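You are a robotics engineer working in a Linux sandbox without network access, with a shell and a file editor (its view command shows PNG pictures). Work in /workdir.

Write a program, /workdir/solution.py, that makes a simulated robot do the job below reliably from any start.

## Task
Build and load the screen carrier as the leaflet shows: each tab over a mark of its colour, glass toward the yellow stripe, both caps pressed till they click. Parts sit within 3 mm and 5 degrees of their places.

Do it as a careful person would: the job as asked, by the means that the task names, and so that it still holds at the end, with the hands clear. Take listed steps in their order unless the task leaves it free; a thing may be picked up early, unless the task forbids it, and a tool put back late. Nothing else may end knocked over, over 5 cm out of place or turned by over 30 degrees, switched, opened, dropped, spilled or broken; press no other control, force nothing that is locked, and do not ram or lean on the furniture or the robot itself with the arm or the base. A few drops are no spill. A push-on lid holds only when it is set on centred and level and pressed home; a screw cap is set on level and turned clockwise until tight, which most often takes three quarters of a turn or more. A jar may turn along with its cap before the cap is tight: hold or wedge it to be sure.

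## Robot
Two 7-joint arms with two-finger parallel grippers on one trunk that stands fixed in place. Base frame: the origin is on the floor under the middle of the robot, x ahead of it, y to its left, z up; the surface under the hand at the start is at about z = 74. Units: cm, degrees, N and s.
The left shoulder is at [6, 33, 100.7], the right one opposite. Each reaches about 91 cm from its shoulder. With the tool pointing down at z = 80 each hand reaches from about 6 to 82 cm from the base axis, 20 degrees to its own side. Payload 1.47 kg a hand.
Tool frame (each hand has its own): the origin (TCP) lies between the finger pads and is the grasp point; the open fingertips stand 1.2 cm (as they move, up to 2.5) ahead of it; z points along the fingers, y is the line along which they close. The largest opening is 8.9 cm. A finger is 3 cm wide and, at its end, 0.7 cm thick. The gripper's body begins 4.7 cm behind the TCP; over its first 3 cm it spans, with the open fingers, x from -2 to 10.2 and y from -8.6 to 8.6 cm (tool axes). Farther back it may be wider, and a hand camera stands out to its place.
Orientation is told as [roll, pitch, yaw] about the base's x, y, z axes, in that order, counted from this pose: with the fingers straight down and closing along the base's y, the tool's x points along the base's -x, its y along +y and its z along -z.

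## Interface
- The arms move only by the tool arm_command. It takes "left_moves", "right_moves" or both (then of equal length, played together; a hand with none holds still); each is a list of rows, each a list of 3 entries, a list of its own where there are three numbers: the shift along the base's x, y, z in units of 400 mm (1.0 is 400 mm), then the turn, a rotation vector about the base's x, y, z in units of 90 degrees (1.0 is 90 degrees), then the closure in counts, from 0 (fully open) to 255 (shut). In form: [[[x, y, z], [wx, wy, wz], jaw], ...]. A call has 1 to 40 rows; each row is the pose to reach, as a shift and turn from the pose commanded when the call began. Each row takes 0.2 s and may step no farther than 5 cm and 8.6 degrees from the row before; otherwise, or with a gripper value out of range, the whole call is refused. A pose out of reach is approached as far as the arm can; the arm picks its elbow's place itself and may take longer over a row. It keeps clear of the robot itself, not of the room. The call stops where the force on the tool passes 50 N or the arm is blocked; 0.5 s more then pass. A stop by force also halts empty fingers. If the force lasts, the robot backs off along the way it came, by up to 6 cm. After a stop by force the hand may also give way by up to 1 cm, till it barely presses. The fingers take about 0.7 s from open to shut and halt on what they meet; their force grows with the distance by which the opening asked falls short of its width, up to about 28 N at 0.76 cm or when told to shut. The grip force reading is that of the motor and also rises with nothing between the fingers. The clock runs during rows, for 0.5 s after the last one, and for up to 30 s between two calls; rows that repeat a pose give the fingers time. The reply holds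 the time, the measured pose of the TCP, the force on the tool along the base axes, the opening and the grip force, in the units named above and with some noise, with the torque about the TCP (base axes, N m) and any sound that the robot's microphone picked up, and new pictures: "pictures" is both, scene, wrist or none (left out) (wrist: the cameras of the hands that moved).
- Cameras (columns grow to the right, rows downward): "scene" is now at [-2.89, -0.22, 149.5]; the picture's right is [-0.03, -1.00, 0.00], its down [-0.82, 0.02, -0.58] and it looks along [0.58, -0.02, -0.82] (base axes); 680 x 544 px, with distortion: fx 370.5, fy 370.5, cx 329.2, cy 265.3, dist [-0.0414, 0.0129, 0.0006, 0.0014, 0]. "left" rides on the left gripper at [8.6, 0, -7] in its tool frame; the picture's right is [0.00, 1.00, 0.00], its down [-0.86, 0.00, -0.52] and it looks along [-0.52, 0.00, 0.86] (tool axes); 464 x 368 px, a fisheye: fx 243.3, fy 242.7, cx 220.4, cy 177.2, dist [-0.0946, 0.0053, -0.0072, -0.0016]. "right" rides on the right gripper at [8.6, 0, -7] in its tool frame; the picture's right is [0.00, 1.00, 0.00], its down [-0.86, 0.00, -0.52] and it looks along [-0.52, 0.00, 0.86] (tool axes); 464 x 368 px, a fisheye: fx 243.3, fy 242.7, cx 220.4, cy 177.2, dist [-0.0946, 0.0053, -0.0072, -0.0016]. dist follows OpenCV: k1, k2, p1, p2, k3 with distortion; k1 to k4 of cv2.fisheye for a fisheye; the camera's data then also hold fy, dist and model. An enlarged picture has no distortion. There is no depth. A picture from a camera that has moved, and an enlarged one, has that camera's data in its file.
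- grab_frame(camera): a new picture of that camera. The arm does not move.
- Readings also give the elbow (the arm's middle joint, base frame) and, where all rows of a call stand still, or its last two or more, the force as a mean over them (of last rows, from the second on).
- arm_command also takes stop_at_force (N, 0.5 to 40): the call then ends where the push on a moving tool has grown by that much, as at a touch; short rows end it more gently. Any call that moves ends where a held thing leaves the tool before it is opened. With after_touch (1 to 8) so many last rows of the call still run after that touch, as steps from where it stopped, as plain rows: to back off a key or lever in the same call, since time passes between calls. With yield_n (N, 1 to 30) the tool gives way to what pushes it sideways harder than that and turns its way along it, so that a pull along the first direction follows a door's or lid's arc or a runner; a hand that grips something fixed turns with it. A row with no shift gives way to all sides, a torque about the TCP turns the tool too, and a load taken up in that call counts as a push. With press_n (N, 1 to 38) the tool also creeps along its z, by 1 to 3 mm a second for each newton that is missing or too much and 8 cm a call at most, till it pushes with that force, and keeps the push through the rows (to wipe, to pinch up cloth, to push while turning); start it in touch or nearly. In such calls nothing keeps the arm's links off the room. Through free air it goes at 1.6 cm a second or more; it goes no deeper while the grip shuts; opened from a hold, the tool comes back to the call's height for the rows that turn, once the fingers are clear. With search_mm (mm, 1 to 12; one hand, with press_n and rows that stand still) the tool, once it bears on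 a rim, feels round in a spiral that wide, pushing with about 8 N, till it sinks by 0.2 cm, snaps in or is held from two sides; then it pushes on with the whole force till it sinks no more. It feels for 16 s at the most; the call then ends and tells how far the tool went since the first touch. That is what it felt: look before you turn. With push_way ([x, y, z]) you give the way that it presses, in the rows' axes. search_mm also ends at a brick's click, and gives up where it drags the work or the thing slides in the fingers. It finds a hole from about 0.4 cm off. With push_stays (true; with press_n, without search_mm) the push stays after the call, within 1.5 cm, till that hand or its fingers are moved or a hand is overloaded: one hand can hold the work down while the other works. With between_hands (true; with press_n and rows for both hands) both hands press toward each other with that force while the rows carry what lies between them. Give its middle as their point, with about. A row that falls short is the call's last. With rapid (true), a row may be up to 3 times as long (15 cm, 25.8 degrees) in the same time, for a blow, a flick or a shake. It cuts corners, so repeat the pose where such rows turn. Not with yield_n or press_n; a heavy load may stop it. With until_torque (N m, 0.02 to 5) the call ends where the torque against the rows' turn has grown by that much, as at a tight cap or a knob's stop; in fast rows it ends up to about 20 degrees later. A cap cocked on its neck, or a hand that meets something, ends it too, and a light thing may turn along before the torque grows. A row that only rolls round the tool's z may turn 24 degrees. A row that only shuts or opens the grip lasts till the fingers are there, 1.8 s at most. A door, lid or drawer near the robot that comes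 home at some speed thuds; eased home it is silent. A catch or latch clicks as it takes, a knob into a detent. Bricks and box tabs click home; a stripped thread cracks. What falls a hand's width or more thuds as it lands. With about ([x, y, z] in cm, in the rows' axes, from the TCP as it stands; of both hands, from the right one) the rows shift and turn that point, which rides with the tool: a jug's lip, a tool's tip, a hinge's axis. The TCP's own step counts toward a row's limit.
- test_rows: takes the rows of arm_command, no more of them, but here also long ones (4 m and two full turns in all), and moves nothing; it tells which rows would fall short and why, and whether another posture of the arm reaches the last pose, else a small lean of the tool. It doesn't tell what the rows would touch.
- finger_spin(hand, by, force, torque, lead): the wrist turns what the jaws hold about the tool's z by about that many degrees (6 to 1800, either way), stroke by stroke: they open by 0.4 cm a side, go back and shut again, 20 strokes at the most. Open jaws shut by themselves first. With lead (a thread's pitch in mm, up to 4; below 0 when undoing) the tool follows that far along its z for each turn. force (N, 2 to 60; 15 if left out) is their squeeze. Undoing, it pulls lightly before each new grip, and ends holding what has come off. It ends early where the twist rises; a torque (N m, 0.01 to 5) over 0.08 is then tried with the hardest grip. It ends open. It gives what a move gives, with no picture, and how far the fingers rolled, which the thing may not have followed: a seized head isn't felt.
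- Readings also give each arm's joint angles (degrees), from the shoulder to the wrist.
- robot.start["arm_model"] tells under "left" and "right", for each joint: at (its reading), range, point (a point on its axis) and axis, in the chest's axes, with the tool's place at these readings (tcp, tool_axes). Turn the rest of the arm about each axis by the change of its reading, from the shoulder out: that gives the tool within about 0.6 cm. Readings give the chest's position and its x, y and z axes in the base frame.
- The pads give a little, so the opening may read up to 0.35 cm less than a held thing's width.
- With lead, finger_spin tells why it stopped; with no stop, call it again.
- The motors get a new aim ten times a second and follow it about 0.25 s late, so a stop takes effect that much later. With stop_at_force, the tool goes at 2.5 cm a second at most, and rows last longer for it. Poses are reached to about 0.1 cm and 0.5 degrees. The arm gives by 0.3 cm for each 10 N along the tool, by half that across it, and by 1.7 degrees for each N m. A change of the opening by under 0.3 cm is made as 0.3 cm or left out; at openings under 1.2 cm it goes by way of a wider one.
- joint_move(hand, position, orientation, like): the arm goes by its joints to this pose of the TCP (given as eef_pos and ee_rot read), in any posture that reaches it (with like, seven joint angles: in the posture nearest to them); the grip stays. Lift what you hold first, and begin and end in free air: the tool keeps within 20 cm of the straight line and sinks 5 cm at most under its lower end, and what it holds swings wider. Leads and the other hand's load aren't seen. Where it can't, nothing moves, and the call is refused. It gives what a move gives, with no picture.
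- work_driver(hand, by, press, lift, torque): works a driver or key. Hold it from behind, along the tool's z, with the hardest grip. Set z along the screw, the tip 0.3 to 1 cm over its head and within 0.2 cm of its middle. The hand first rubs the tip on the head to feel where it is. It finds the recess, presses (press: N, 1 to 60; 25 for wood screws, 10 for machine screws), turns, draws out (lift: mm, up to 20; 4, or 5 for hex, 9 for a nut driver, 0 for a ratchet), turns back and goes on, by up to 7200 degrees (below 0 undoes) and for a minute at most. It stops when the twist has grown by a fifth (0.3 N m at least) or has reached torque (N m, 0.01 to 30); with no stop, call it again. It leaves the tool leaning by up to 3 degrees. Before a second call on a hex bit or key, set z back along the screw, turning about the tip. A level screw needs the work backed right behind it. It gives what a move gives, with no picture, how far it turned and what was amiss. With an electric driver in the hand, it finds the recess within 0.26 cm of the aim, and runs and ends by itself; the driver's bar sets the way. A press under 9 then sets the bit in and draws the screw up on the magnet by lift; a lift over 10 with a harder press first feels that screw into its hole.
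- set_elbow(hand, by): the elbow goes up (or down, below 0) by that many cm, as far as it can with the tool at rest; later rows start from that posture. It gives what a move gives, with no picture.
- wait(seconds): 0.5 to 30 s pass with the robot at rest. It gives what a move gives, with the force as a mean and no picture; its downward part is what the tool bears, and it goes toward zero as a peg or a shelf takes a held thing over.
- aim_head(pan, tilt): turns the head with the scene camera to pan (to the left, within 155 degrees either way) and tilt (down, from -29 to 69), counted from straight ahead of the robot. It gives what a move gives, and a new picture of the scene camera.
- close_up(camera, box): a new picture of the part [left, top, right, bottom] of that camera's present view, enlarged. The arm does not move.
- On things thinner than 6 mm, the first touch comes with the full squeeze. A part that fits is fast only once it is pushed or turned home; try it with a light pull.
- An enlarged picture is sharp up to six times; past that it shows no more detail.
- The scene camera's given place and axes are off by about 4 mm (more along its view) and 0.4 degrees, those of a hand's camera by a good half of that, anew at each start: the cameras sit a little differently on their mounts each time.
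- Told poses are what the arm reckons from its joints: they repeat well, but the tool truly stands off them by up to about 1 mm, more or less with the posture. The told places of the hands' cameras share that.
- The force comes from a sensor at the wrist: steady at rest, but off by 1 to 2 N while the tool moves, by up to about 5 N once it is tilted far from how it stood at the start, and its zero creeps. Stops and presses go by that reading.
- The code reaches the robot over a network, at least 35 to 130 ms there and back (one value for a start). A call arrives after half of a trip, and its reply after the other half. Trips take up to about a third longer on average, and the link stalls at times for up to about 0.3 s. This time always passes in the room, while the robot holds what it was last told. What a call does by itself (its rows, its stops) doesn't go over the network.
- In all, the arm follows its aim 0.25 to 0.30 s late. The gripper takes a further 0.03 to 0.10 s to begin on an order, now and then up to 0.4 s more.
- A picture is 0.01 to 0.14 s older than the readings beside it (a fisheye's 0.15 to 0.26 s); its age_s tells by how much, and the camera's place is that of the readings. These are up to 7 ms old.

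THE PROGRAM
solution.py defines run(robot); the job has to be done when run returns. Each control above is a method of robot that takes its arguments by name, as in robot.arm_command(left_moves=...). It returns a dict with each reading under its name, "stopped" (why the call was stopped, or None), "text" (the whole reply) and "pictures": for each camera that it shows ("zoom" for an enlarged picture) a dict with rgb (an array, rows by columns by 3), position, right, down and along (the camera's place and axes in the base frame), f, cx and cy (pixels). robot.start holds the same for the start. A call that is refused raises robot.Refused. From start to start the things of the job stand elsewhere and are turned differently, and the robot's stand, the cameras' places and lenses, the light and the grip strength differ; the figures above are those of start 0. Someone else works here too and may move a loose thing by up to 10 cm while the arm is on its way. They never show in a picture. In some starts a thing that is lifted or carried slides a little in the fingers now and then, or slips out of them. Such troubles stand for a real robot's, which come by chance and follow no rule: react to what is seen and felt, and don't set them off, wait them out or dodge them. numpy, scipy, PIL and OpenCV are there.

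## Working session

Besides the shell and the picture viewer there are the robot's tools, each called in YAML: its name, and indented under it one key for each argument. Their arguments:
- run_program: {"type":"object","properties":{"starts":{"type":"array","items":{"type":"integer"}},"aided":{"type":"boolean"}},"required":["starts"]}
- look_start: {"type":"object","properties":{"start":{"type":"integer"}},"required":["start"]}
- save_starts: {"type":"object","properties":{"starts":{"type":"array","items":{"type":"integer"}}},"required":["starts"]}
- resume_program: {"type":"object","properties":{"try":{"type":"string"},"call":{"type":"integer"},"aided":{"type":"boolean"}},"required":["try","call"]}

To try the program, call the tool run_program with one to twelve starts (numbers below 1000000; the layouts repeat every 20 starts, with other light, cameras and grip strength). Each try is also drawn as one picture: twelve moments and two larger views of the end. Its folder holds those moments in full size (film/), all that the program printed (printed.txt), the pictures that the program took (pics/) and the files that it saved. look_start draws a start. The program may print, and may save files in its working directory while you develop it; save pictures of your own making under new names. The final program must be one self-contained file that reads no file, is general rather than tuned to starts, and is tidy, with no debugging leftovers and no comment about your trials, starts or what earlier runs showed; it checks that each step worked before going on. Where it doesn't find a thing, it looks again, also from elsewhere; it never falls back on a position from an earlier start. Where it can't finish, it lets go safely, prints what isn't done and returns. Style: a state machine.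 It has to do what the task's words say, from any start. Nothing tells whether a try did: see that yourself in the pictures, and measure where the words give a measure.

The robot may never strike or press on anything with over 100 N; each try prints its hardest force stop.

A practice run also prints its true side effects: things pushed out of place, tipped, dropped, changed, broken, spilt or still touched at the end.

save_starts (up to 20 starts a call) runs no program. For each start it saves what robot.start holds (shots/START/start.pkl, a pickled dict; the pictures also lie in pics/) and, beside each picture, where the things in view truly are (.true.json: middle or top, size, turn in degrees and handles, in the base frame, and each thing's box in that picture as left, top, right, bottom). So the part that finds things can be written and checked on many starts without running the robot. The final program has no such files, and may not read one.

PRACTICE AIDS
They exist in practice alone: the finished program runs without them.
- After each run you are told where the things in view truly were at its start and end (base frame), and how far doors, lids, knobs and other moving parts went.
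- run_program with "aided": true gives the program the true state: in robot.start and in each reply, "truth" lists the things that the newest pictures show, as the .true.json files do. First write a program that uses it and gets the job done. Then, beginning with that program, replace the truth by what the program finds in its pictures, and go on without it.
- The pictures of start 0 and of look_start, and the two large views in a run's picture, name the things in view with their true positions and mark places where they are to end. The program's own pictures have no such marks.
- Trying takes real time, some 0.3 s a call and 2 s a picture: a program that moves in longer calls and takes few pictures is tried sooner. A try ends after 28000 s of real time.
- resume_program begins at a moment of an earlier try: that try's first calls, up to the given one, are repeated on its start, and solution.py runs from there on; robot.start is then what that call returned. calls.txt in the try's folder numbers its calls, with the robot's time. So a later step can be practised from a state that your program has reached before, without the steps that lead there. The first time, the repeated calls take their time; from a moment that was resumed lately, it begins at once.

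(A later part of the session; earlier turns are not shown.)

```bash
cd /workdir && cat src/g_job.py; cat dev/tail.py
```

```text
# ---------------------------------------------------------------- the job

VIEW_HEIGHT = TABLE + 15.2
NUDGES = [(0.0, 0.0), (0.0, 0.0), (0.2, 0.0), (-0.2, 0.0), (0.0, 0.2), (0.0, -0.2), (0.4, 0.0), (-0.4, 0.0)]


class Job:
    """The state machine. Each state is a method that returns the state to go on with."""

    def __init__(self, robot):
        self.link = Link(robot)
        self.arms = {hand: Arm(self.link, hand) for hand in SHOULDERS}
        self.bench = Bench()
        self.scene_correction = np.eye(4)
        self.arm = self.part = self.seat = self.plan = self.lean = self.held = self.way = None
        self.slide = self.drag = np.zeros(3)
        self.failures = Counter()

    def run(self):
        state = self.find_base
        while state:
            try:
                state = state()
            except Dropped:
                state = self.recover
            except (Trouble, self.link.robot.Refused) as trouble:
                state = self.give_up(trouble)

    def again(self, state, reason, limit=4):
        """Goes back to a state, unless the same thing has gone wrong too often in this step."""
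        self.failures[reason] += 1
        if self.failures[reason] > limit:
            raise Trouble(reason)
        return state

    def use(self, hand):
        for arm in self.arms.values():
            if arm.hand != hand:
                arm.park()
        self.arm = self.arms[hand]

    # ------------------------------------------------------------ looking over the table

    def overview(self):
        """An enlarged picture of the table from the head, with both arms out of the way."""
        for arm in self.arms.values():
            arm.park(self.hang() if arm is self.arm else FINGERTIP)
        view = Picture(self.link.call("aim_head", pan=0.0, tilt=48.0)["pictures"]["scene"])
        corners = view.project([(30, 62, TABLE), (30, -62, TABLE), (105, 0, TABLE + 6)])
        (left, top), (right, bottom) = np.clip([corners.min(0), corners.max(0)], 0, view.rgb.shape[1::-1])
        cuts = np.linspace(left + 4, right - 4, 4)
        boxes = [[int(start - 4), int(top), int(end + 4), int(bottom)] for start, end in zip(cuts, cuts[1:])]
        picture = stitched([self.link.call("close_up", camera="scene", box=each)["pictures"]["zoom"] for each in boxes])
        picture.pose = picture.pose @ self.scene_correction
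        return picture

    def views(self):
        """Pictures of the table: from the head, then from each hand at several places."""
        yield self.overview()
        if self.held is None:
            for hand, shoulder in SHOULDERS.items():
                self.use(hand)
                for x, y in ((70, 0.9), (62, 1.5), (45, 1.2), (45, 0.3), (66, 0.2)):
                    place = np.array([x, y * shoulder[1], TABLE + 24])
                    tool = frame(*place, bearing(place - shoulder) + 180, 20.0) @ DOWN
                    self.arm.travel(within_reach(hand, tool), opening=FULL_OPENING)
                    yield self.arm.look()

    def find_base(self):
        for picture in self.views():
            if self.bench.find_base(picture, frame(*TABLE_MIDDLE), (30, 45), range(0, 360, 3)):
                return self.calibrate if not self.bench.built and self.held is None else self.align
        raise Trouble("the base is not to be seen")

    def calibrate(self):
        """Each hand sees the base from three sides, which tells how the cameras sit on their mounts."""
        bench = self.bench
        for hand, shoulder in SHOULDERS.items():
            self.use(hand)
            sights = []
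            for roll in (90, 180, 270):
                tool = frame(*bench.base[:2, 3], VIEW_HEIGHT, bearing(bench.base[:3, 3] - shoulder) + roll)
                self.arm.travel(within_reach(hand, tool @ frame(x=3.0) @ DOWN, 63.0), opening=FULL_OPENING)
                sights.append(look_for(self.arm.look(), BASE.patches, BASE.edges, bench.base, 3.0, range(-4, 5),
                                       (0.5, 0.5, 0.3, 2.0, 0.5, 0.5)))
            solution = all(sights) and hand_eye([sight.matches for sight in sights], levelled(sights[-1].pose, TABLE))
            if not solution:
                return self.again(self.find_base, "the hands do not see the base where it should be")
            bench.base, correction = solution
            self.arm.camera_correction = self.arm.camera_correction @ correction
        return self.arrange

    def arrange(self):
        """Lines the head's camera up with the hands, and decides whether the base must come nearer."""
        bench, picture = self.bench, self.overview()
        seen = look_for(picture, BASE.patches, BASE.edges, bench.base, 3.5, range(-3, 4), FROM_AFAR, 0.3)
        if not seen:
            return self.again(self.find_base, "the head does not see the base where it should be")
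        correction = inverse(picture.pose) @ bench.base @ inverse(seen.pose) @ picture.pose
        self.scene_correction, picture.pose = self.scene_correction @ correction, picture.pose @ correction
        bench.take_stock(picture)
        self.drag = plan_drag(bench.holder, bench.screens()) if bench.screens() else np.zeros(3)
        parts = [Part(part.kind, shifted(part.pose, self.drag * part.kind.is_screen)) for part in bench.loose]
        self.slide = plan_slide(picture, bench.base, parts, bench.todo)
        return self.slide_base if self.slide.any() else self.choose

    def slide_base(self):
        """Hooks the base's far edge with both fingers and draws it nearer."""
        bench = self.bench
        hand, hooks = plan_hook(bench.base, self.slide, bench.obstacles()[1:])
        self.use(hand)
        arm, goal = self.arm, shifted(bench.base, self.slide)
        arm.travel(within_reach(hand, raised(hooks[0], 3.0)), opening=HOOK_OPENING)
        if not arm.feel(hooks[0], force=5.0):
            slack = -1.3 * unit(self.slide)
            arm.feel(*(pose for hook in hooks[1:] for pose in (hook, shifted(hook, slack))), force=20.0)
        arm.move(shifted(arm.pose, (0.8, 0.0, 0.3)), within_reach(hand, shifted(arm.pose, (0.8, 0.0, 3.0))))
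        arm.travel(self.view_from(frame(*goal[:3, 3], heading(arm.aim @ DOWN)) @ DOWN), opening=FULL_OPENING)
        if not bench.find_base(arm.look(), goal, 12.0, range(-20, 21, 2)):
            return self.again(self.find_base, "the base is lost from sight")
        if distance(bench.base, goal) > 2.0:
            return self.again(self.arrange, "the base does not come nearer")
        return self.choose

    def survey(self):
        """Looks for the parts that the next step needs."""
        kind = self.bench.todo[0].kind
        for picture in self.views():
            self.bench.take_stock(picture)
            if self.bench.missing(kind) <= 0:
                return self.choose
        self.bench.vacant.clear()
        return self.again(self.survey, f"a {kind.name} is not to be seen", 1)

    # ------------------------------------------------------------ taking a part

    def choose(self):
        """Picks the part, the hand and the grip for the leaflet's next step."""
        bench = self.bench
        if not bench.todo:
            return self.finish
        self.seat, kind = bench.todo[0], bench.todo[0].kind
        if self.drag.any():
            self.part, self.plan = plan_drag_grip(bench.screens())
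        elif bench.missing(kind) > 0:
            return self.survey
        else:
            parts = [part for part in bench.loose if part.kind is kind]
            seats = [Part(kind, bench.base @ step.pose) for step in bench.todo if step.kind is kind]
            obstacles = bench.obstacles() if kind in (BAR, CAP) else ()
            self.part, _, self.plan = plan_kind(parts, seats, obstacles, bench.standing_screens())[0]
        if self.plan.cost >= IMPOSSIBLE:
            raise Trouble(f"a {kind.name} is out of reach")
        self.use(self.plan.hand)
        return self.find_screen if self.part.kind.is_screen else self.find_part

    def view_from(self, tool):
        return within_reach(self.arm.hand, raised(tool, max(0.0, VIEW_HEIGHT - tool[2, 3])))

    def beside(self, tool):
        """A screen is seen from beside its plane, where its tab shows its face."""
        aside = tool[:3, 1] * np.sign(tool[:3, 1] @ (SHOULDERS[self.arm.hand] - tool[:3, 3]))
        return shifted(tool, 6 * aside - 3 * tool[:3, 0])

    def find_part(self):
        self.arm.travel(self.view_from(self.part.pose @ self.plan.grip), opening=FULL_OPENING)
        self.lean = np.zeros(3)
        if self.bench.follow_part(self.arm.look(), self.part):
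            return self.grasp
        self.bench.forget(self.part)
        return self.again(self.survey, f"the {self.part.kind.name} is not where it was seen", 6)

    def find_screen(self):
        view = self.view_from(self.beside(self.part.pose @ self.plan.grip))
        self.arm.travel(view, opening=self.part.kind.openings[0])
        self.lean = self.bench.follow_screen(self.arm.look(), self.part)
        if self.lean is not None:
            return self.grasp
        self.bench.find_holder(self.overview())
        return self.again(self.choose, f"the {self.part.kind.name} is not where it was seen")

    def grasp(self):
        arm, kind = self.arm, self.part.kind
        tool = self.part.pose @ self.plan.grip
        above = within_reach(arm.hand, raised(shifted(tool, self.lean), self.plan.depth + 1.0))
        arm.grip(kind.openings[0])
        arm.travel(above)
        arm.settle(above)
        blocked = arm.feel(shifted(tool, self.lean), force=6.0)
        if not blocked:
            arm.grip(0.0, by=-self.lean)
        if blocked or abs(arm.opening - kind.size[1] + 0.04) > 0.2:
            arm.grip(kind.openings[0])
            arm.move(above)
            return self.again(self.choose, f"the fingers miss the {kind.name}")
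        if self.drag.any():
            return self.drag_holder
        x, _, z, _, pitch, _ = unframe(inverse(arm.pose) @ tool)
        self.held = frame(x, 0.0, z, pitch=pitch) @ inverse(self.plan.seat_grip)
        arm.move(within_reach(arm.hand, raised(arm.aim, 2.0)), pace=0.7, rest=0)
        return self.align

    def drag_holder(self):
        """Draws the holder nearer by its nearest screen, so that the farthest comes within reach."""
        arm, start = self.arm, self.arm.pose
        arm.feel(shifted(arm.aim, self.drag), force=14.0, pace=0.4)
        moved = (arm.pose - start)[:3, 3] * (1, 1, 0)
        arm.grip(self.part.kind.openings[0], by=(arm.pose - arm.aim)[:3, 3])
        arm.move(raised(arm.aim, 5.0), pace=1.0, rest=0)
        self.bench.place_holder(shifted(self.bench.holder, moved))
        self.drag = np.zeros(3)
        return self.choose

    # ------------------------------------------------------------ setting it in

    def hang(self):
        """How far the fingers or their load reach below the tool point."""
        if self.held is None:
            return FINGERTIP
        length, _, height = self.seat.kind.size
        corners = carry(self.arm.pose @ self.held, [(side * length / 2, 0, -height) for side in (-1, 1)])
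        return max(FINGERTIP, self.arm.pose[2, 3] - corners[:, 2].min())

    def align(self):
        """Holds the part over its seat, and sees both in one picture."""
        arm, bench, kind = self.arm, self.bench, self.seat.kind
        height = kind.entry + HOVER + {CAP: 2.0, RAIL: 5.0 * bench.panels_lean}.get(kind, 0.0)
        view = raised(bench.base @ self.seat.pose @ inverse(self.held), height)
        if kind is BAR:
            view = shifted(view, 3.5 * view[:3, 1])
        arm.travel(within_reach(arm.hand, view), self.hang())
        if arm.opening < kind.size[1] - 0.2:
            raise Dropped
        picture = arm.look()
        self.held = see_load(picture, kind, arm.pose, self.held)
        picture = picture.behind(boxes_of([Part(kind, arm.pose @ self.held)]))
        if not bench.follow_base(picture, bench.base):
            return self.again(self.find_base, "the carrier is not where it was seen")
        self.way = bench.way_in(picture, self.seat)
        return self.insert

    def insert(self):
        arm, kind, target = self.arm, self.seat.kind, self.way[-1]
        reason = f"the {kind.name} does not go in"
        nudge = target[:3, :2] @ NUDGES[self.failures[reason]]
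        above, *way, home = [shifted(pose, nudge) @ inverse(self.held) for pose in self.way]
        self.link.sounds.clear()
        arm.move(above, pace=1.5)
        arm.settle(above)
        arm.feel(*way, raised(home, -0.3), force=10.0)
        self.short = (arm.pose - home)[2, 3]
        if kind is CAP and self.short < 2.0:
            return self.press
        if self.short < 0.2 + 0.3 * kind.entry:
            return self.release
        arm.move(raised(arm.aim, (above - arm.aim)[2, 3]), pace=1.0)
        return self.again(self.align, reason, len(NUDGES) - 1)

    def press(self):
        """Feels the cap onto its pin if it has landed on the rim, and pushes it down till it clicks."""
        arm = self.arm
        if self.short > 0.4:
            arm.move(arm.aim, press_n=10.0, search_mm=4.0, push_way=[0.0, 0.0, -1.0])
        for _ in range(8):
            if "snap" in self.link.sounds or arm.force[2] > 42.0 or arm.move(raised(arm.aim, -0.5), pace=0.25, rest=0):
                break
        arm.move(raised(arm.aim, (arm.pose - arm.aim)[2, 3]), pace=0.5, rest=0)
        if "snap" in self.link.sounds:
            return self.release
        arm.move(raised(arm.aim, 2.0), pace=1.0)
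        return self.again(self.align, "the cap does not click")

    def release(self):
        arm, kind, u = self.arm, self.seat.kind, self.seat.pose[0, 3]
        beside_rail = kind.is_screen and abs(u) > SLOTS[-2] + 1.0
        away = -0.2 * np.sign(u) * beside_rail * self.bench.base[:3, 0]
        arm.grip(kind.openings[1], by=(arm.pose - arm.aim)[:3, 3] + away)
        self.held = None
        arm.move(within_reach(arm.hand, raised(arm.aim, kind.depth + 1.0)), pace=1.0, rest=0)
        return self.check

    def check(self):
        """Sees from above that the part sits in its place."""
        arm, bench, kind = self.arm, self.bench, self.seat.kind
        view = raised(arm.aim, 3.0)
        arm.travel(self.view_from(self.beside(view) if kind.is_screen else view))
        arm.grip(FULL_OPENING)
        if not bench.sits(arm.look(), self.seat):
            print("DOUBT", kind.name)
        bench.loose.remove(self.part)
        bench.todo.remove(self.seat)
        bench.built.append(self.seat)
        self.failures.clear()
        return self.choose

    # ------------------------------------------------------------ mishaps and the end

    def recover(self):
        """After a part has left the fingers, it is looked for again, first where it came from."""
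        self.held = None
        self.arm.travel(self.view_from(self.arm.aim), opening=FULL_OPENING)
        self.arm.look()
        self.overview()
        raise Trouble(f"the {self.seat.kind.name} slips from the fingers")

    def give_up(self, trouble):
        print(f"Stopped because {trouble}. Not done:", ", ".join(step.kind.name for step in self.bench.todo))

    def finish(self):
        for arm in self.arms.values():
            arm.park()
        print("The carrier is built and loaded.")


def run(robot):
    Job(robot).run()

STATES_DEV = "find_base calibrate survey choose find_part find_screen grasp align insert press release check finish slide_base slide_holder arrange recover drag_holder press_top lift inspect put_back".split()

# ======================= development logging
import sys as _sys, time as _time, os as _os, pickle as _pickle
_LOG = open("log.txt", "w")
_S = {"n": 0, "pic": 0, "job": None, "truth": None, "k": 0}
def L(*a):
    _LOG.write(" ".join(str(x) for x in a) + "\n"); _LOG.flush()
def F(v, n=2):
    return "[" + " ".join(f"{x:.{n}f}" for x in np.ravel(v)) + "]"
_call = Link.call
def call(self, control, **a):
    r = _call(self, control, **a)
    _S["n"] += 1
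    if r.get("pictures"): _S["pic"] = _S["n"]
    hand = next((h for h in SHOULDERS if f"{h}_moves" in a), None)
    if hand:
        g = lambda k: r[f"{hand}_{k}"]
        extra = {k: v for k, v in a.items() if not k.endswith("_moves")}
        snd = [l for l in r["text"].split("\n") if any(w in l.lower() for w in ("sound", "click", "thud", "heard", "micro", "search", "felt", "touch", "sank"))]
        L(f"    #{_S['n']} t{r['time']:.0f} {hand[0]} n{len(a[hand+'_moves'])}", F(g("eef_pos")), F(g("ee_rot"), 1), "F", F(g("wrist_force"), 1), "M", F(g("moment")), "o", g("opening"), ("J" + F(g("joint angles"), 0)) if len(a[hand+'_moves']) > 9 or "out of reach" in r["text"] else "", "OOR" * ("out of reach" in r["text"]), extra or "", (r["stopped"] or "").replace("stopped in ","").replace("the force on the tool","force")[:70], snd or "")
    elif control not in ("grab_frame", "close_up"):
        L(f"    #{_S['n']} {control}", a, r.get("stopped") or "")
    if r.get("pictures") and r.get("truth"):
        _S["truth"] = r["truth"]
        j = _S["job"]
        if j.held is not None and j.arm is not None:
            k = j.seat.kind; p = j.arm.pose @ j.held
            t = truth_near(k, p)
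            if t: L("      held truth: rel", F(t[0]), "yaw", f"{t[1]:.1f}", "tilt", t[2])
    return r
Link.call = call
_NAMES = {"base": ("carrier base", 90, -0.8), "side panel": ("ribbed", 270, 3.3), "cross rail": ("notched", 0, 0.7), "keeper bar": ("keeper", 90, 0.5), "cap": ("cap", 0, 0.85), "screen holder": ("screen holder", 0, -1.1)}
for _c, _h in TAB_HEIGHTS.items(): _NAMES[f"{_c} screen"] = (_c, 180, (7.4 - _h) / 2)
def truth_near(kind, pose):
    name, dyaw, dz = _NAMES[kind.name]
    c = carry(pose, (0, 0, -dz))
    T = [t for t in _S["truth"] or [] if name in t["name"]]
    if not T: return None
    t = min(T, key=lambda t: np.linalg.norm(t["centre"] - c))
    return pose[:3, :3].T @ (t["centre"] - c), (t["yaw"] + dyaw - heading(pose) + 90) % 180 - 90, t["tilt"]
_KINDS = [BASE, HOLDER, PANEL, RAIL, BAR, CAP, *SCREENS.values()]
_fit = fit
def fit(picture, edges, guess, freedom, reach=0.4, **kw):
    r = _fit(picture, edges, guess, freedom, reach, **kw)
    if _S.get("quiet"): return r
    kind = next((k for k in _KINDS if k.edges is edges), None)
    t = kind and truth_near(kind, r.pose)
    _S["k"] += 1
    L(f"      fit{_S['k']} pic{_S['pic']} {kind.name if kind else 'group'} sup {r.support:.2f} of {r.matches.expected} moved", F(unframe(inverse(guess) @ r.pose)), "at", F(unframe(r.pose)[:4]), f"truth {F(t[0])} {t[1]:.1f} tilt {t[2]}" if t else "")
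    _pickle.dump(dict(pic=_S["pic"], cam=picture.pose, focal=picture.focal, centre=picture.centre, fisheye=picture.fisheye, blockers=list(picture.blockers), edges=edges, guess=guess, pose=r.pose, freedom=freedom, reach=reach, shape=picture.rgb.shape), _FITS); _FITS.flush()
    return r
_FITS = open("fits.pkl", "wb")
_see_load = see_load
def see_load(picture, kind, tool, held):
    _S["quiet"] = True; r = _see_load(picture, kind, tool, held); _S["quiet"] = False
    t = truth_near(kind, tool @ r)
    L("      load moved", F(unframe(inverse(held) @ r)), f"truth {F(t[0])} {t[1]:.1f} tilt {t[2]}" if t else "")
    return r
_see_panel = Bench.see_panel
def see_panel(self, picture, seat):
    _S["quiet"] = True; r = _see_panel(self, picture, seat); _S["quiet"] = False
    t = truth_near(PANEL, r.pose)
    L(f"      panel sup {r.support:.2f} of {r.matches.expected} off", F(unframe(inverse(self.base @ seat.pose) @ r.pose)[:2]), f"truth {F(t[0])} tilt {t[2]}" if t else "")
    return r
Bench.see_panel = see_panel
_search = search
def search(picture, patches, centre, *a, **kw):
    t0 = _time.process_time()
    r = _search(picture, patches, centre, *a, **kw)
    kind = next((k for k in _KINDS if k.patches is patches), None)
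    L(f"      search pic{_S['pic']} {kind.name if kind else 'group'} {_time.process_time()-t0:.1f}s", *[f"{s:.2f}{F(unframe(p)[[0,1,3]],1)}" for s, p in r])
    return r
def _wrap_state(name):
    f = getattr(Job, name)
    def g(self):
        _S["job"] = self
        L(name, self.bench.todo[0].kind.name if self.bench.todo else "", f"step {len(self.bench.built)}")
        r = f(self)
        if name == "choose" and self.plan is not None: L("      plan", self.plan.hand, f"{self.plan.cost:.1f}", F(unframe(self.plan.grip @ DOWN), 1), F(unframe(self.plan.seat_grip @ DOWN), 1))
        if name == "calibrate": L("      cameras", *[F(unframe(a.camera_correction)) for a in self.arms.values()], F(unframe(self.bench.base)))
        if name == 'arrange': L('      slide', F(self.slide), 'drag', F(self.drag))
        if name == "insert": L("      short", f"{self.short:.2f}")
        return r
    setattr(Job, name, g)
import inspect as _inspect
for _n in STATES_DEV:
    if hasattr(Job, _n): _wrap_state(_n)
_again = Job.again
def again(self, state, reason, *a, **k):
    L("!! AGAIN", reason); print("again:", len(self.bench.built), reason)
    return _again(self, state, reason, *a, **k)
Job.again = again
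```

```bash
cd /workdir && ls runs | tail -20 && cat dev/brief.sh && sed -n 1,130p runs/018_start7/log.txt | cut -c1-250
```

```text
012_start39
013_start0
014_start0
015_start1
015_start10
015_start14
015_start2
016_start10
016_start14
016_start2
016_start3
016_start4
016_start7
017_start3
018_start10
018_start12
018_start16
018_start3
018_start4
018_start7
#!/bin/bash
# brief.sh RUNDIR-prefix [from-regex] [to-regex]: compact log
f=$(ls -d /workdir/runs/$1* | head -1)/log.txt
awk -v a="${2:-.}" -v b="${3:-ZZZZ}" '$0~a{p=1} p&&$0~b{exit} p' $f | sed 's/ M \[[^]]*\]//; s/stop_at_force/saf/; s/(\(left\|right\) hand)//; s/force changed.*/STOP/; s/-0\.00/0/g; s/0\.00/0/g' | cut -c1-170
find_base side panel step 0
    #1 t5 l n22 [38.61 47.14 101.54] [-0.1 0.2 165.0] F [-0.2 -0.1 0.3] M [0.01 -0.03 0.01] o 8.88 J[21 -31 -36 132 -18 75 -21]    
    #2 t8 l n10 [36.03 56.97 102.01] [0.1 0.1 -140.3] F [-0.1 -0.1 0.1] M [0.02 -0.02 0.00] o 8.88 J[6 -24 -38 126 -15 74 15]    
    #3 t13 r n22 [37.41 -47.78 103.00] [-0.2 0.1 -165.3] F [-0.1 0.0 0.1] M [0.00 -0.01 0.00] o 8.88 J[22 -34 -37 130 -20 78 -21]    
    #4 t15 r n10 [35.98 -57.02 102.04] [-0.1 0.0 140.0] F [-0.1 0.0 0.2] M [0.00 -0.02 0.00] o 8.88 J[9 -25 -40 126 -16 74 16]    
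    #5 aim_head {'pan': 0.0, 'tilt': 48.0} 
      search pic8 group 0.2s 0.88[60.4 10.0 90.0]
      fit1 pic8 group sup 0.79 of 240 moved [-0.07 0.02 0.00 -2.18 0.00 0.00] at [60.38 9.93 74.00 87.82] 
calibrate side panel step 0
    #9 t22 l n24 [61.60 12.65 89.18] [0.1 -0.1 66.8] F [-0.3 0.3 0.2] M [-0.05 -0.03 0.01] o 8.88 J[36 29 -20 92 11 61 -100]    
      search pic10 base 0.1s 0.92[60.8 9.3 87.8]
      fit2 pic10 base sup 0.97 of 261 moved [-0.10 0.08 -0.18 0.32 -0.06 0.03] at [60.69 9.23 73.82 88.13] truth [0.06 0.30 0.18] -0.1 tilt 0
    #11 t26 l n16 [57.63 11.07 89.19] [-0.1 0.0 156.9] F [-0.1 0.2 0.1] M [-0.03 -0.01 0.00] o 8.88 J[53 25 -34 101 16 59 -11]    
      search pic12 base 0.1s 1.03[60.6 9.3 87.8]
      fit3 pic12 base sup 0.97 of 283 moved [0.05 0.14 -0.16 0.31 0.01 -0.01] at [60.45 9.39 73.84 88.12] truth [-0.09 0.05 0.16] -0.1 tilt 0
    #13 t30 l n16 [59.26 7.14 89.25] [0.1 0.0 -113.0] F [-0.3 0.2 -0.2] M [-0.03 -0.04 0.00] o 8.88 J[64 37 -49 92 30 65 75]    
      search pic14 base 0.1s 1.03[60.2 9.3 87.8]
      fit4 pic14 base sup 0.93 of 284 moved [-0.14 -0.05 -0.19 0.27 -0.03 0.08] at [60.23 9.19 73.81 88.09] truth [0.12 -0.16 0.19] -0.1 tilt 0
    #15 t36 l n23 [35.97 57.01 101.98] [-0.1 0.0 -139.9] F [0.1 -0.3 -0.1] M [0.05 0.00 0.01] o 8.88 J[43 -48 -59 124 -40 88 37]    
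    #16 t42 r n29 [58.57 11.55 89.24] [0.2 0.0 128.0] F [-0.1 -0.1 0.1] M [0.02 -0.03 0.00] o 8.88 J[40 52 0 52 0 76 92]    
      search pic17 base 0.1s 0.96[60.3 9.4 89.1]
      fit5 pic17 base sup 1.00 of 274 moved [-0.10 -0.15 0.37 -1.05 -0.02 -0.03] at [60.41 9.30 74.37 88.06] truth [-0.00 0.01 -0.37] -0.1 tilt 0
    #18 t46 r n16 [58.08 7.37 89.16] [-0.1 -0.1 -142.2] F [-0.1 -0.1 0.0] M [0.03 -0.02 -0.01] o 8.88 J[28 43 15 68 -11 70 5]    
      search pic19 base 0.1s 1.03[60.5 9.0 88.1]
      fit6 pic19 base sup 0.93 of 281 moved [0.13 -0.08 0.35 -0.07 0.03 -0.09] at [60.55 9.13 74.35 88.04] truth [0.16 0.15 -0.35] -0.0 tilt 0
    #20 t50 r n16 [62.25 6.77 89.19] [0.1 0.0 -52.3] F [-0.2 -0.1 -0.1] M [0.02 -0.03 -0.01] o 8.88 J[22 54 28 52 -23 78 -83]    
      search pic21 base 0.1s 1.03[60.7 9.2 88.1]
      fit7 pic21 base sup 0.94 of 282 moved [0.05 -0.06 0.39 -0.12 -0.07 -0.08] at [60.72 9.24 74.39 88.00] truth [0.05 0.32 -0.39] 0.0 tilt 0
      cameras [0.18 0.01 -0.20 0.01 0.03 0.01] [-0.07 -0.29 0.26 -0.02 -0.08 -0.01] [60.57 9.28 74.00 88.02 0.00 0.00]
arrange side panel step 0
    #22 t56 r n28 [36.00 -57.04 102.01] [-0.2 0.1 139.8] F [-0.2 -0.1 0.2] M [0.02 -0.03 0.00] o 8.88 J[-33 -18 -5 127 -1 72 3]    
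    #23 aim_head {'pan': 0.0, 'tilt': 48.0} 
      search pic26 base 0.1s 0.98[60.6 9.9 88.0]
      fit8 pic26 base sup 1.00 of 240 moved [0.21 -0.58 -0.89 0.25 -0.19 0.09] at [61.16 10.06 73.11 88.27] truth [-0.78 0.74 0.89] -0.3 tilt 0
      search pic26 group 0.3s 0.75[88.6 15.2 8.0]
      search pic26 screen holder 1.8s 0.21[70.1 -14.7 -92.0] 0.13[61.7 -13.8 84.0] 0.12[55.4 8.4 10.0] 0.12[33.8 23.1 -90.0]
      search pic26 side panel 0.5s 0.75[62.9 37.5 -172.0] 0.74[63.5 33.6 -174.0]
      search pic26 cross rail 0.2s 0.65[64.7 26.4 10.0] 0.63[64.1 30.3 10.0] 0.60[99.8 -57.9 150.0]
      search pic26 keeper bar 0.4s 0.98[74.0 52.2 152.0]
      search pic26 cap 0.2s 1.04[80.4 -28.8 0.0]
      slide [0.00 0.00 0.00] drag [-4.20 0.15 -0.00]
choose side panel step 0
      plan right 0.0 [0.0 0.0 -1.0 0.0 0.0 0.0] [0.0 0.0 -1.0 0.0 0.0 0.0]
find_screen side panel step 0
    #27 t67 r n22 [55.52 -11.21 89.15] [0.2 -0.1 87.8] F [-0.1 -0.1 0.1] M [0.03 -0.02 0.00] o 1.48 J[-7 21 34 106 -14 57 125]    
      search pic28 group 0.4s 0.74[69.9 -14.7 -91.0]
      fit9 pic28 group sup 0.89 of 108 moved [-0.04 0.10 0.00 -0.53 0.00 0.00] at [70.01 -14.66 74.00 -91.53] 
      fit10 pic28 purple screen sup 0.73 of 22 moved [0.02 0.01 0.00 -0.00 0.00 0.00] at [61.30 -14.40 82.00 88.47] truth [-0.01 0.30 -0.05] 0.5 tilt 0
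grasp side panel step 0
    #29 t68 r n2 [55.51 -11.21 89.15] [0.2 0.0 87.8] F [-0.1 -0.2 0.2] M [0.03 -0.01 0.00] o 1.48     
    #30 t70 r n8 [61.30 -14.42 85.53] [0.1 0.0 88.3] F [-0.1 -0.1 0.2] M [0.01 -0.02 0.00] o 1.48     
    #31 t73 r n9 [61.24 -14.41 80.94] [0.2 0.0 88.3] F [-0.2 0.0 0.0] M [0.01 -0.01 0.01] o 1.48   {'stop_at_force': 6.0}  
    #32 t74 r n2 [61.21 -14.38 81.00] [0.4 0.0 88.5] F [-1.9 0.9 0.6] M [0.13 0.09 0.16] o 0.28     
drag_holder side panel step 0
    #33 t77 r n11 [57.44 -14.42 81.22] [-0.6 0.0 88.1] F [4.8 -0.8 0.3] M [0.03 -0.24 0.00] o 0.28 J[-7 29 29 110 -20 46 125]  {'stop_at_force': 14.0}  
    #34 t78 r n2 [57.41 -14.42 81.25] [-0.1 0.0 88.6] F [0.0 -0.2 0.1] M [0.03 0.00 0.00] o 1.48     
    #35 t80 r n5 [57.35 -14.43 86.24] [-0.1 0.0 88.6] F [0.0 0.0 0.1] M [0.01 0.00 -0.01] o 1.48     
choose side panel step 0
    #36 t84 r n21 [36.01 -57.06 102.00] [0.0 -0.1 139.7] F [-0.1 0.0 0.0] M [0.00 -0.01 -0.01] o 1.48 J[-37 -18 -1 126 -0 72 2]    
      plan left 0.0 [0.0 0.0 -0.7 0.0 0.0 0.0] [0.0 0.0 -0.7 0.0 0.0 0.0]
find_part side panel step 0
    #37 t88 l n16 [62.93 37.52 89.18] [0.0 -0.1 -172.1] F [0.5 0.3 -0.2] M [-0.04 0.08 0.00] o 8.88 J[122 -48 -108 96 -48 73 33]    
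      search pic38 side panel 0.2s 1.04[62.9 37.4 -171.0]
      fit11 pic38 side panel sup 0.98 of 120 moved [-0.11 -0.06 0.00 0.52 0.00 0.00] at [62.99 37.48 81.10 -170.48] truth [0.09 -0.04 0.00] -0.5 tilt 1
grasp side panel step 0
    #39 t90 l n2 [62.92 37.51 89.18] [0.0 -0.1 -172.1] F [0.5 0.1 -0.2] M [-0.03 0.08 0.00] o 2.28     
    #40 t91 l n4 [63.01 37.47 84.62] [0.0 -0.1 -170.4] F [0.2 0.2 -0.3] M [-0.04 0.04 0.01] o 2.28     
    #41 t94 l n9 [63.00 37.47 80.40] [0.0 -0.1 -170.4] F [0.0 0.3 0.0] M [-0.06 0.01 0.01] o 2.28   {'stop_at_force': 6.0}  
    #42 t95 l n2 [62.98 37.55 80.40] [-0.2 -0.1 -170.4] F [0.1 2.0 0.1] M [0.04 -0.12 -0.08] o 1.08     
    #43 t96 l n3 [63.02 37.40 82.46] [0.0 -0.1 -170.4] F [0.1 0.3 -1.3] M [-0.06 0.02 0.00] o 1.08     
align side panel step 0
    #44 t101 l n20 [52.24 9.53 82.34] [-0.2 -0.1 -92.0] F [0.1 0.3 -1.3] M [-0.05 0.01 0.00] o 1.08 J[154 -36 -121 114 -38 53 141]    
    #45 t103 l n7 [52.26 9.54 97.54] [-0.2 -0.1 -92.0] F [0.0 0.3 -1.4] M [-0.06 0.00 0.00] o 1.08     
    #46 t105 l n8 [52.19 9.55 82.28] [0.1 0.0 -92.0] F [0.1 0.1 -1.3] M [-0.02 0.02 0.00] o 1.08     
      held truth: rel [-0.04 0.00 0.02] yaw -0.0 tilt 0
      load moved [0.04 0.04 0.11 -0.07 0.16 0.00] truth [-0.08 -0.04 -0.09] 0.1 tilt 0
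      fit12 pic47 group sup 0.90 of 175 moved [-0.08 0.02 0.00 0.31 0.00 0.00] at [60.54 9.19 74.00 88.33] 
insert side panel step 0
    #48 t106 l n2 [52.09 9.47 82.14] [0.1 -0.5 -91.5] F [0.2 0.1 -1.1] M [-0.02 0.04 0.00] o 1.08     
    #49 t107 l n1 [52.11 9.47 82.21] [0.2 -0.5 -91.5] F [0.2 0.1 -1.1] M [-0.03 0.04 0.00] o 1.08     
    #50 t109 l n5 [52.23 9.63 80.91] [0.0 -1.1 -91.8] F [-0.5 2.1 1.9] M [-0.11 0.02 -0.07] o 1.12   {'stop_at_force': 10.0} row 5 (left hand): force changed by as much as was asked; the commande 
    #51 t110 l n3 [52.14 9.55 82.19] [-0.1 -0.5 -91.8] F [0.4 0.0 -1.5] M [-0.01 0.07 0.00] o 1.12     
!! AGAIN the side panel does not go in
      short 0.59
align side panel step 0
    #52 t111 l n3 [52.14 9.56 82.18] [-0.1 -0.6 -91.8] F [0.3 0.1 -1.4] M [-0.01 0.05 0.00] o 1.12     
    #53 t113 l n7 [52.16 9.48 97.53] [0.2 -0.2 -91.8] F [0.2 0.1 -1.3] M [-0.01 0.03 0.01] o 1.12     
    #54 t115 l n8 [52.13 9.48 82.18] [0.0 -0.3 -91.5] F [0.1 -0.2 -0.9] M [0.02 0.02 0.00] o 1.08     
      held truth: rel [-0.06 -0.07 -0.09] yaw -0.4 tilt 2
      load moved [-0.08 -0.01 0.00 -0.00 -1.09 -0.00] truth [-0.04 -0.06 -0.10] -0.4 tilt 2
      fit13 pic55 group sup 0.84 of 177 moved [-0.01 -0.03 0.00 0.06 0.00 0.00] at [60.57 9.18 74.00 88.39] 
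insert side panel step 0
    #56 t116 l n2 [52.20 9.45 82.17] [-0.1 0.7 -91.5] F [0.0 0.3 -1.3] M [-0.05 0.01 0.00] o 1.08     
    #57 t118 l n5 [52.27 9.54 80.97] [-0.3 0.3 -91.8] F [-0.9 3.5 2.4] M [-0.22 0.16 -0.02] o 1.12   {'stop_at_force': 10.0} row 5 (left hand): force changed by as much as was asked; the commande 
    #58 t119 l n3 [52.13 9.41 82.14] [0.2 0.9 -91.3] F [0.0 0.4 -1.4] M [-0.07 0.02 0.00] o 1.12     
!! AGAIN the side panel does not go in
      short 0.66
align side panel step 0
    #59 t120 l n3 [52.14 9.41 82.14] [0.2 0.8 -91.3] F [-0.1 0.4 -1.5] M [-0.06 0.00 0.00] o 1.12     
    #60 t122 l n7 [52.17 9.46 97.47] [0.0 0.7 -91.3] F [0.4 0.0 -1.3] M [0.00 0.06 0.00] o 1.12     
    #61 t125 l n8 [52.22 9.34 82.18] [0.0 0.7 -91.3] F [0.2 0.1 -1.4] M [-0.01 0.03 0.00] o 1.12     
      held truth: rel [-0.04 -0.05 -0.10] yaw 0.4 tilt 2
      load moved [-0.07 -0.00 -0.00 -0.01 -1.10 0.00] truth [-0.03 -0.05 -0.09] 0.4 tilt 2
      fit14 pic62 group sup 0.88 of 174 moved [0.00 0.02 0.00 -0.02 0.00 0.00] at [60.55 9.19 74.00 88.37] 
insert side panel step 0
    #63 t126 l n2 [52.16 9.13 82.19] [0.0 1.9 -91.6] F [0.2 0.1 -0.9] M [-0.03 0.04 0.01] o 1.12     
    #64 t128 l n5 [52.21 9.06 80.98] [0.0 1.2 -91.8] F [0.1 -0.4 -0.3] M [0.04 -0.01 -0.01] o 1.12   {'stop_at_force': 10.0} row 5 (left hand): force changed by as much as was asked; the commande 
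    #65 t129 l n3 [52.16 9.09 82.23] [-0.1 1.7 -91.8] F [0.4 -0.1 -1.4] M [0.02 0.07 0.00] o 1.12     
!! AGAIN the side panel does not go in
      short 0.66
align side panel step 0
    #66 t130 l n3 [52.17 9.26 82.21] [-0.1 1.7 -91.8] F [0.0 -0.1 -1.2] M [0.01 0.01 0.00] o 1.12     
    #67 t132 l n7 [52.18 9.30 97.42] [-0.1 1.8 -91.8] F [0.1 -0.1 -1.1] M [0.00 0.03 0.01] o 1.08     
    #68 t134 l n8 [52.17 9.31 82.21] [0.2 1.8 -91.4] F [0.1 0.0 -1.4] M [0.00 0.03 0.00] o 1.08     
      held truth: rel [-0.01 -0.11 -0.12] yaw 0.5 tilt 2
      load moved [-0.09 0.05 0.02 0.06 -1.45 -0.00] truth [-0.01 -0.16 -0.15] 0.4 tilt 2
      fit15 pic69 group sup 0.87 of 179 moved [0.02 -0.04 0.00 -0.00 0.00 0.00] at [60.59 9.21 74.00 88.36] 
insert side panel step 0
    #70 t135 l n2 [52.21 9.52 82.19] [0.2 3.6 -91.3] F [0.3 0.3 -1.6] M [-0.05 0.05 0.01] o 1.08     
    #71 t137 l n5 [52.17 9.43 80.47] [0.2 3.9 -91.6] F [0.0 0.8 0.4] M [-0.19 0.07 -0.01] o 1.12   {'stop_at_force': 10.0} row 5 (left hand): force changed by as much as was asked; the commande 
      short 0.18
release side panel step 0
    #72 t138 l n2 [52.16 9.44 80.46] [0.2 3.4 -91.6] F [-0.2 0.3 -0.1] M [-0.05 -0.01 0.00] o 2.04     
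    #73 t140 l n5 [52.20 9.45 84.63] [0.2 3.4 -91.6] F [0.3 0.4 -0.1] M [-0.06 0.06 0.00] o 2.04     
check side panel step 0
    #74 t141 l n4 [52.13 9.41 89.13] [0.2 3.4 -91.6] F [0.4 0.0 -0.2] M [0.01 0.06 0.00] o 2.04     
    #75 t143 l n3 [52.18 9.39 94.16] [0.2 3.4 -91.6] F [0.2 0.1 -0.5] M [-0.01 0.05 0.00] o 2.04     
    #76 joint_move {'hand': 'left', 'position': [52.17, 9.43, 94.1], 'orientation': [0.003551016176423669, 3.3766296044438553, -91.60852252826439], 'like': [27.044523256964013, 20.0, 0.0, 100.0, 0.0, 63.31505400135021, 118.22355941652245]} 
    #77 t147 l n4 [52.16 9.36 89.23] [-0.1 3.8 -91.6] F [0.3 0.1 -0.3] M [-0.01 0.06 0.01] o 2.04     
    #78 t149 l n2 [52.16 9.36 89.23] [-0.1 3.8 -91.6] F [0.2 0.2 -0.2] M [-0.03 0.04 0.00] o 8.88     
```

```bash
cd /workdir && dev/brief.sh 018_start4 "align cross rail step 2" "choose red" | grep -v "search\|^grasp\|^choose\|plan" | cut -c1-175 | head -90
```

```text
align cross rail step 2
    #67 t135 l n21 [65.24 -1.83 90.74] [0.0 0.2 -75.1] F [-0.2 0.2 -0.4] o 0.81 J[48 57 -40 50 33 83 123]    
      held truth: rel [0.05 0 -0.07] yaw 0.1 tilt 0
      load moved [0 0.02 0.06 -0.03 0.04 0] truth [0.04 -0.02 -0.13] 0.1 tilt 0
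      fit18 pic68 group sup 0.86 of 237 moved [-0.01 -0.03 0 -0.05 0 0] at [56.38 -5.36 74.00 15.05] 
      panel sup 1.00 of 59 off [0 0.55] truth [-0.12 -0.31 0.07] tilt 6
      panel sup 0.98 of 52 off [-0.04 0.41] truth [0.20 -0.01 0.07] tilt 6
insert cross rail step 2
    #69 t137 l n5 [65.25 -2.15 85.94] [0.0 -3.2 -75.1] F [-0.2 0.1 -0.1] o 0.81     
    #70 t139 l n9 [65.33 -2.04 84.52] [0.0 -1.0 -75.1] F [-0.8 -0.2 1.7] o 0.81   {'saf': 10.0} row 9 : STOP
    #71 t141 l n3 [65.28 -1.89 85.80] [0.3 0.0 -75.1] F [-0.2 -0.2 -0.5] o 0.81     
!! AGAIN the cross rail does not go in
      short 1.01
align cross rail step 2
    #72 t142 l n4 [65.15 -1.68 90.60] [0.2 3.4 -75.2] F [-0.3 -0.3 -0.5] o 0.81     
    #73 t143 l n3 [65.24 -1.90 90.67] [-0.1 0.4 -74.7] F [-0.2 0.0 -0.4] o 0.81     
      held truth: rel [0.11 -0.03 -0.26] yaw -0.3 tilt 3
      load moved [0.09 -0.01 -0.27 0.04 2.08 0] truth [0.04 -0.02 0.01] -0.3 tilt 3
      fit19 pic74 group sup 0.86 of 239 moved [-0.02 0 0 0 0 0] at [56.37 -5.37 74.00 15.04] 
      panel sup 0.88 of 58 off [-0.01 0.46] truth [-0.15 -0.32 0.07] tilt 5
      panel sup 0.90 of 52 off [0 0.41] truth [0.18 -0.01 0.07] tilt 6
insert cross rail step 2
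    #75 t145 l n4 [65.24 -2.18 86.29] [-0.3 -1.1 -74.7] F [0.1 -0.2 -0.4] o 0.81     
    #76 t148 l n9 [65.42 -2.19 84.43] [-0.1 0.8 -75.0] F [-0.7 1.1 0.8] o 0.81   {'saf': 10.0} row 9 : STOP
      short 0.62
release cross rail step 2
    #77 t149 l n2 [65.53 -2.17 84.33] [-0.1 0.8 -75.0] F [-0.3 -0.2 0.4] o 1.73     
    #78 t150 l n4 [65.56 -2.18 87.63] [0.0 0.8 -74.9] F [-0.3 -0.1 0.0] o 1.73     
check cross rail step 2
    #79 t152 l n3 [65.61 -2.18 90.58] [0.0 0.8 -75.0] F [-0.3 0.1 -0.1] o 1.73     
    #80 t153 l n2 [65.57 -2.14 90.58] [-0.1 0.8 -74.9] F [-0.1 -0.2 0.3] o 8.88     
      fit20 pic81 group sup 0.88 of 264 moved [0.01 -0.01 0 0.06 0 0] at [56.38 -5.38 74.00 15.10] 
      fit21 pic81 cross rail sup 0.90 of 114 moved [-0.24 -0.10 0.58 -0.12 0.28 0] at [65.61 -3.13 83.88 104.98] truth [0.04 0 0.12] 0.0 tilt 5
find_part cross rail step 3
    #82 t158 l n19 [63.70 18.22 89.15] [-0.3 -1.2 174.1] F [-0.2 -0.3 0.3] o 8.88 J[34 31 -25 90 14 63 -0]    
      fit22 pic83 cross rail sup 0.95 of 64 moved [-0.01 0.01 0 0.34 0 0] at [62.51 18.19 78.00 177.34] truth [-0.09 -0.11 0] -0.3 tilt 0
    #84 t160 l n2 [63.70 18.22 89.13] [-0.3 -1.2 174.1] F [-0.1 0.0 0.2] o 2.16     
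    #85 t161 l n5 [63.60 18.16 81.44] [-0.1 -1.6 177.2] F [-0.3 0.0 0.1] o 2.16     
    #86 t162 l n1 [63.57 18.16 81.44] [-0.2 0.2 177.2] F [-0.2 0.0 0.1] o 2.16     
    #87 t164 l n7 [63.58 18.17 78.23] [-0.2 0.1 177.2] F [0.0 -0.2 0.0] o 2.16   {'saf': 6.0}  
    #88 t166 l n2 [63.58 18.15 78.26] [-0.2 0.1 177.2] F [0.1 -0.1 0.2] o 0.81     
    #89 t167 l n3 [63.55 18.15 80.29] [-0.2 0.2 177.2] F [-0.2 0.1 -0.4] o 0.81     
align cross rail step 3
    #90 t171 l n19 [47.59 -8.81 85.69] [-0.1 0.5 105.1] F [-0.3 -0.1 -0.3] o 0.81 J[51 29 -7 96 4 54 -32]    
      held truth: rel [-0.01 0.02 -0.02] yaw -0.1 tilt 0
      load moved [-0.08 0.08 0.06 -0.08 0.06 0] truth [0.06 -0.06 -0.09] -0.0 tilt 0
      fit23 pic91 group sup 0.94 of 228 moved [0.07 0.10 0 -0.02 0 0] at [56.42 -5.27 74.00 15.08] 
insert cross rail step 3
    #92 t173 l n2 [47.72 -8.69 85.58] [-0.1 0.5 105.1] F [-0.3 0.0 -0.5] o 0.81     
    #93 t173 l n1 [47.73 -8.72 85.80] [-0.3 0.0 105.1] F [-0.3 -0.1 -0.3] o 0.81     
    #94 t175 l n5 [47.78 -8.67 84.60] [-0.2 -0.5 105.0] F [-0.3 0.0 -0.4] o 0.81   {'saf': 10.0} row 5 : STOP
    #95 t176 l n3 [47.71 -8.66 85.74] [-0.1 0.0 105.0] F [-0.2 0.2 -0.5] o 0.81     
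!! AGAIN the cross rail does not go in
      short 1.10
align cross rail step 3
    #96 t178 l n3 [47.71 -8.66 85.73] [-0.1 0.0 105.0] F [-0.2 0.2 -0.4] o 0.81     
      held truth: rel [-0.02 -0.12 -0.03] yaw 0.1 tilt 2
      load moved [-0.07 0.01 -0.29 -0.07 -0.73 0] truth [0.05 -0.13 0.26] 0.1 tilt 2
      fit24 pic97 group sup 0.88 of 250 moved [-0.05 -0.02 0 -0.02 0 0] at [56.37 -5.30 74.00 15.06] 
insert cross rail step 3
    #98 t179 l n2 [47.70 -8.63 86.01] [0.0 0.5 105.0] F [-0.2 0.1 -0.7] o 0.81     
    #99 t180 l n1 [47.61 -8.63 85.95] [0.0 0.4 105.0] F [-0.1 0.1 -0.6] o 0.81     
    #100 t182 l n5 [47.62 -8.66 84.47] [-0.1 0.2 105.2] F [0.2 0.1 -0.6] o 0.81   {'saf': 10.0} row 5 : STOP
    #101 t183 l n3 [47.56 -8.61 85.99] [-0.3 0.5 105.2] F [-0.1 0.1 -0.5] o 0.81     
!! AGAIN the cross rail does not go in
      short 0.67
align cross rail step 3
    #102 t184 l n3 [47.56 -8.61 85.98] [-0.3 0.5 105.2] F [-0.1 0.3 -0.5] o 0.81     
      held truth: rel [0.02 -0.07 0.21] yaw -0.1 tilt 3
      load moved [-0.01 0.02 0.05 0.02 -1.12 0] truth [0.02 -0.09 0.16] -0.1 tilt 3
      fit25 pic103 group sup 0.89 of 255 moved [0.01 0.01 0 0.06 0 0] at [56.38 -5.29 74.00 15.12] 
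insert cross rail step 3
    #104 t185 l n2 [47.55 -8.37 85.95] [-0.5 1.7 105.2] F [-0.3 0.1 -0.3] o 0.81     
    #105 t186 l n1 [47.55 -8.38 86.05] [0.0 1.5 105.2] F [-0.2 0.3 -0.3] o 0.81     
    #106 t188 l n5 [47.58 -8.54 84.28] [-0.2 1.2 105.3] F [-0.1 0.2 0.5] o 0.81   {'saf': 10.0} row 5 : STOP
      short 0.52
release cross rail step 3
    #107 t189 l n2 [47.57 -8.53 84.27] [0.0 1.6 105.2] F [-0.1 0.1 0.2] o 1.73     
    #108 t191 l n4 [47.56 -8.55 87.44] [-0.1 1.7 105.2] F [-0.2 0.3 0.0] o 1.76     
check cross rail step 3
    #109 t192 l n3 [47.53 -8.55 90.47] [-0.1 1.6 105.2] F [-0.3 0.2 0.1] o 1.73     
    #110 t194 l n2 [47.54 -8.55 90.46] [-0.1 1.6 105.2] F [-0.4 0.3 0.1] o 8.88     
      fit26 pic111 group sup 0.77 of 386 moved [0.03 0.01 0 0.02 0 0] at [56.41 -5.28 74.00 15.14] 
      fit27 pic111 cross rail sup 0.87 of 114 moved [-0.09 0.05 0.38 0.08 -0.31 0] at [47.31 -7.83 83.68 105.22] truth [0.01 -0.10 0.32] -0.2 tilt 5
```

```bash
cd /workdir && ls runs/018_start4 && grep -n "cross rail sup\|keeper bar sup\|cap sup" runs/018_start4/log.txt | tail -12 | cut -c1-200; cat runs/018_start4/printed.txt; cat dev/pic.py; python dev/pic.py 018_start4 68,81,91,111 2 700
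```

```text
calls.txt
film
film.png
fits.pkl
log.txt
pics
printed.txt
solution.py
490:      fit68 pic267 keeper bar sup 0.99 of 173 moved [-0.03 0.03 0.00 0.22 0.00 0.00] at [60.82 41.17 75.00 173.22] truth [-0.06 -0.14 0.00] -0.2 tilt 0
503:      fit70 pic275 cross rail sup 0.00 of 0 moved [0.00 0.00 0.00 -0.00 0.00 0.00] at [65.44 -2.82 83.30 105.25] truth [-0.00 -0.06 0.00] -0.2 tilt 0
504:      fit71 pic275 cross rail sup 1.00 of 51 moved [-0.01 0.02 0.00 -0.03 0.00 0.00] at [47.28 -7.77 83.30 105.22] truth [0.06 -0.04 0.00] -0.2 tilt 0
517:      fit73 pic283 keeper bar sup 0.92 of 133 moved [-0.09 -0.04 0.08 0.28 0.07 -0.00] at [56.27 -5.36 84.38 15.53] truth [0.24 -0.01 -0.18] 0.5 tilt 0
525:      fit74 pic287 cap sup 1.00 of 32 moved [0.05 0.00 0.00 0.00 0.00 0.00] at [40.55 -45.80 75.70 0.00] truth [0.05 0.10 -0.05] -64.0 tilt 0
538:      fit76 pic295 cross rail sup 1.00 of 80 moved [0.03 -0.00 0.00 -0.09 0.00 0.00] at [65.40 -2.87 83.30 104.87] truth [0.04 -0.11 0.00] 0.1 tilt 0
539:      fit77 pic295 cross rail sup 1.00 of 57 moved [0.02 0.04 0.00 0.13 0.00 0.00] at [47.21 -7.74 83.30 105.08] truth [0.02 -0.10 0.00] -0.1 tilt 0
559:      fit79 pic309 cap sup 0.94 of 32 moved [-0.00 0.04 -0.04 0.00 0.01 -0.00] at [65.42 -2.81 85.96 15.07] truth [0.08 -0.01 -0.01] -33.1 tilt 0
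567:      fit80 pic313 cap sup 1.00 of 32 moved [0.05 0.05 0.00 0.00 0.00 0.00] at [39.75 -26.55 75.70 0.00] truth [0.05 0.05 -0.05] 18.0 tilt 0
579:      fit82 pic320 cross rail sup 0.00 of 0 moved [0.00 0.00 0.00 0.00 0.00 0.00] at [65.44 -2.81 83.30 105.29] truth [-0.00 -0.06 0.00] -0.3 tilt 0
580:      fit83 pic320 cross rail sup 1.00 of 58 moved [0.02 0.02 0.00 0.14 0.00 0.00] at [47.29 -7.76 83.30 105.43] truth [0.03 -0.12 0.00] -0.4 tilt 0
596:      fit85 pic330 cap sup 0.91 of 32 moved [-0.00 0.04 -0.05 -0.00 0.37 0.00] at [47.32 -7.78 85.95 15.31] truth [0.08 -0.04 0.00] 18.7 tilt 0
again: 2 the cross rail does not go in
DOUBT cross rail
again: 3 the cross rail does not go in
again: 3 the cross rail does not go in
again: 5 the red screen does not go in
again: 5 the red screen does not go in
again: 5 the red screen does not go in
again: 10 the green screen does not go in
again: 10 the green screen does not go in
The carrier is built and loaded.
# pic.py RUN call,call,.. [cols] [size]: pictures by call number
import sys,glob; sys.path.insert(0,'/workdir/dev')
from PIL import Image, ImageDraw
def rundir(r): return sorted(glob.glob(f'/workdir/runs/{r}*'))[0]
def picfile(run,call):
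    calls=[int(l.split()[0]) for l in open(rundir(run)+'/calls.txt') if l.split()[-1] in ('grab_frame','close_up','aim_head')]
    fs=[f for f in sorted(glob.glob(f"{rundir(run)}/pics/*.png"),key=lambda f:int(f.split('/')[-1].split('_')[0])) if '/000_' not in f]
    return fs[calls.index(call)]
if __name__=='__main__':
    cols=int(sys.argv[3]) if len(sys.argv)>3 else 2; sz=int(sys.argv[4]) if len(sys.argv)>4 else 640
    items=[(x.split(':')[0],int(x.split(':')[1])) if ':' in x else (sys.argv[1],int(x)) for x in sys.argv[2].split(',')]
    ims=[Image.open(picfile(*x)).convert('RGB') for x in items]
    hh=max(int(sz*i.height/max(i.width,i.height)) for i in ims)
    W=Image.new('RGB',(cols*sz,((len(ims)+cols-1)//cols)*hh))
    for k,(x,im) in enumerate(zip(items,ims)):
        s=sz/max(im.size); im=im.resize((int(im.width*s),int(im.height*s)),Image.LANCZOS)
        ImageDraw.Draw(im).text((3,3),str(x[1]),fill=(255,255,0)); W.paste(im,((k%cols)*sz,(k//cols)*hh))
    W.save('/workdir/view/a.png')
```

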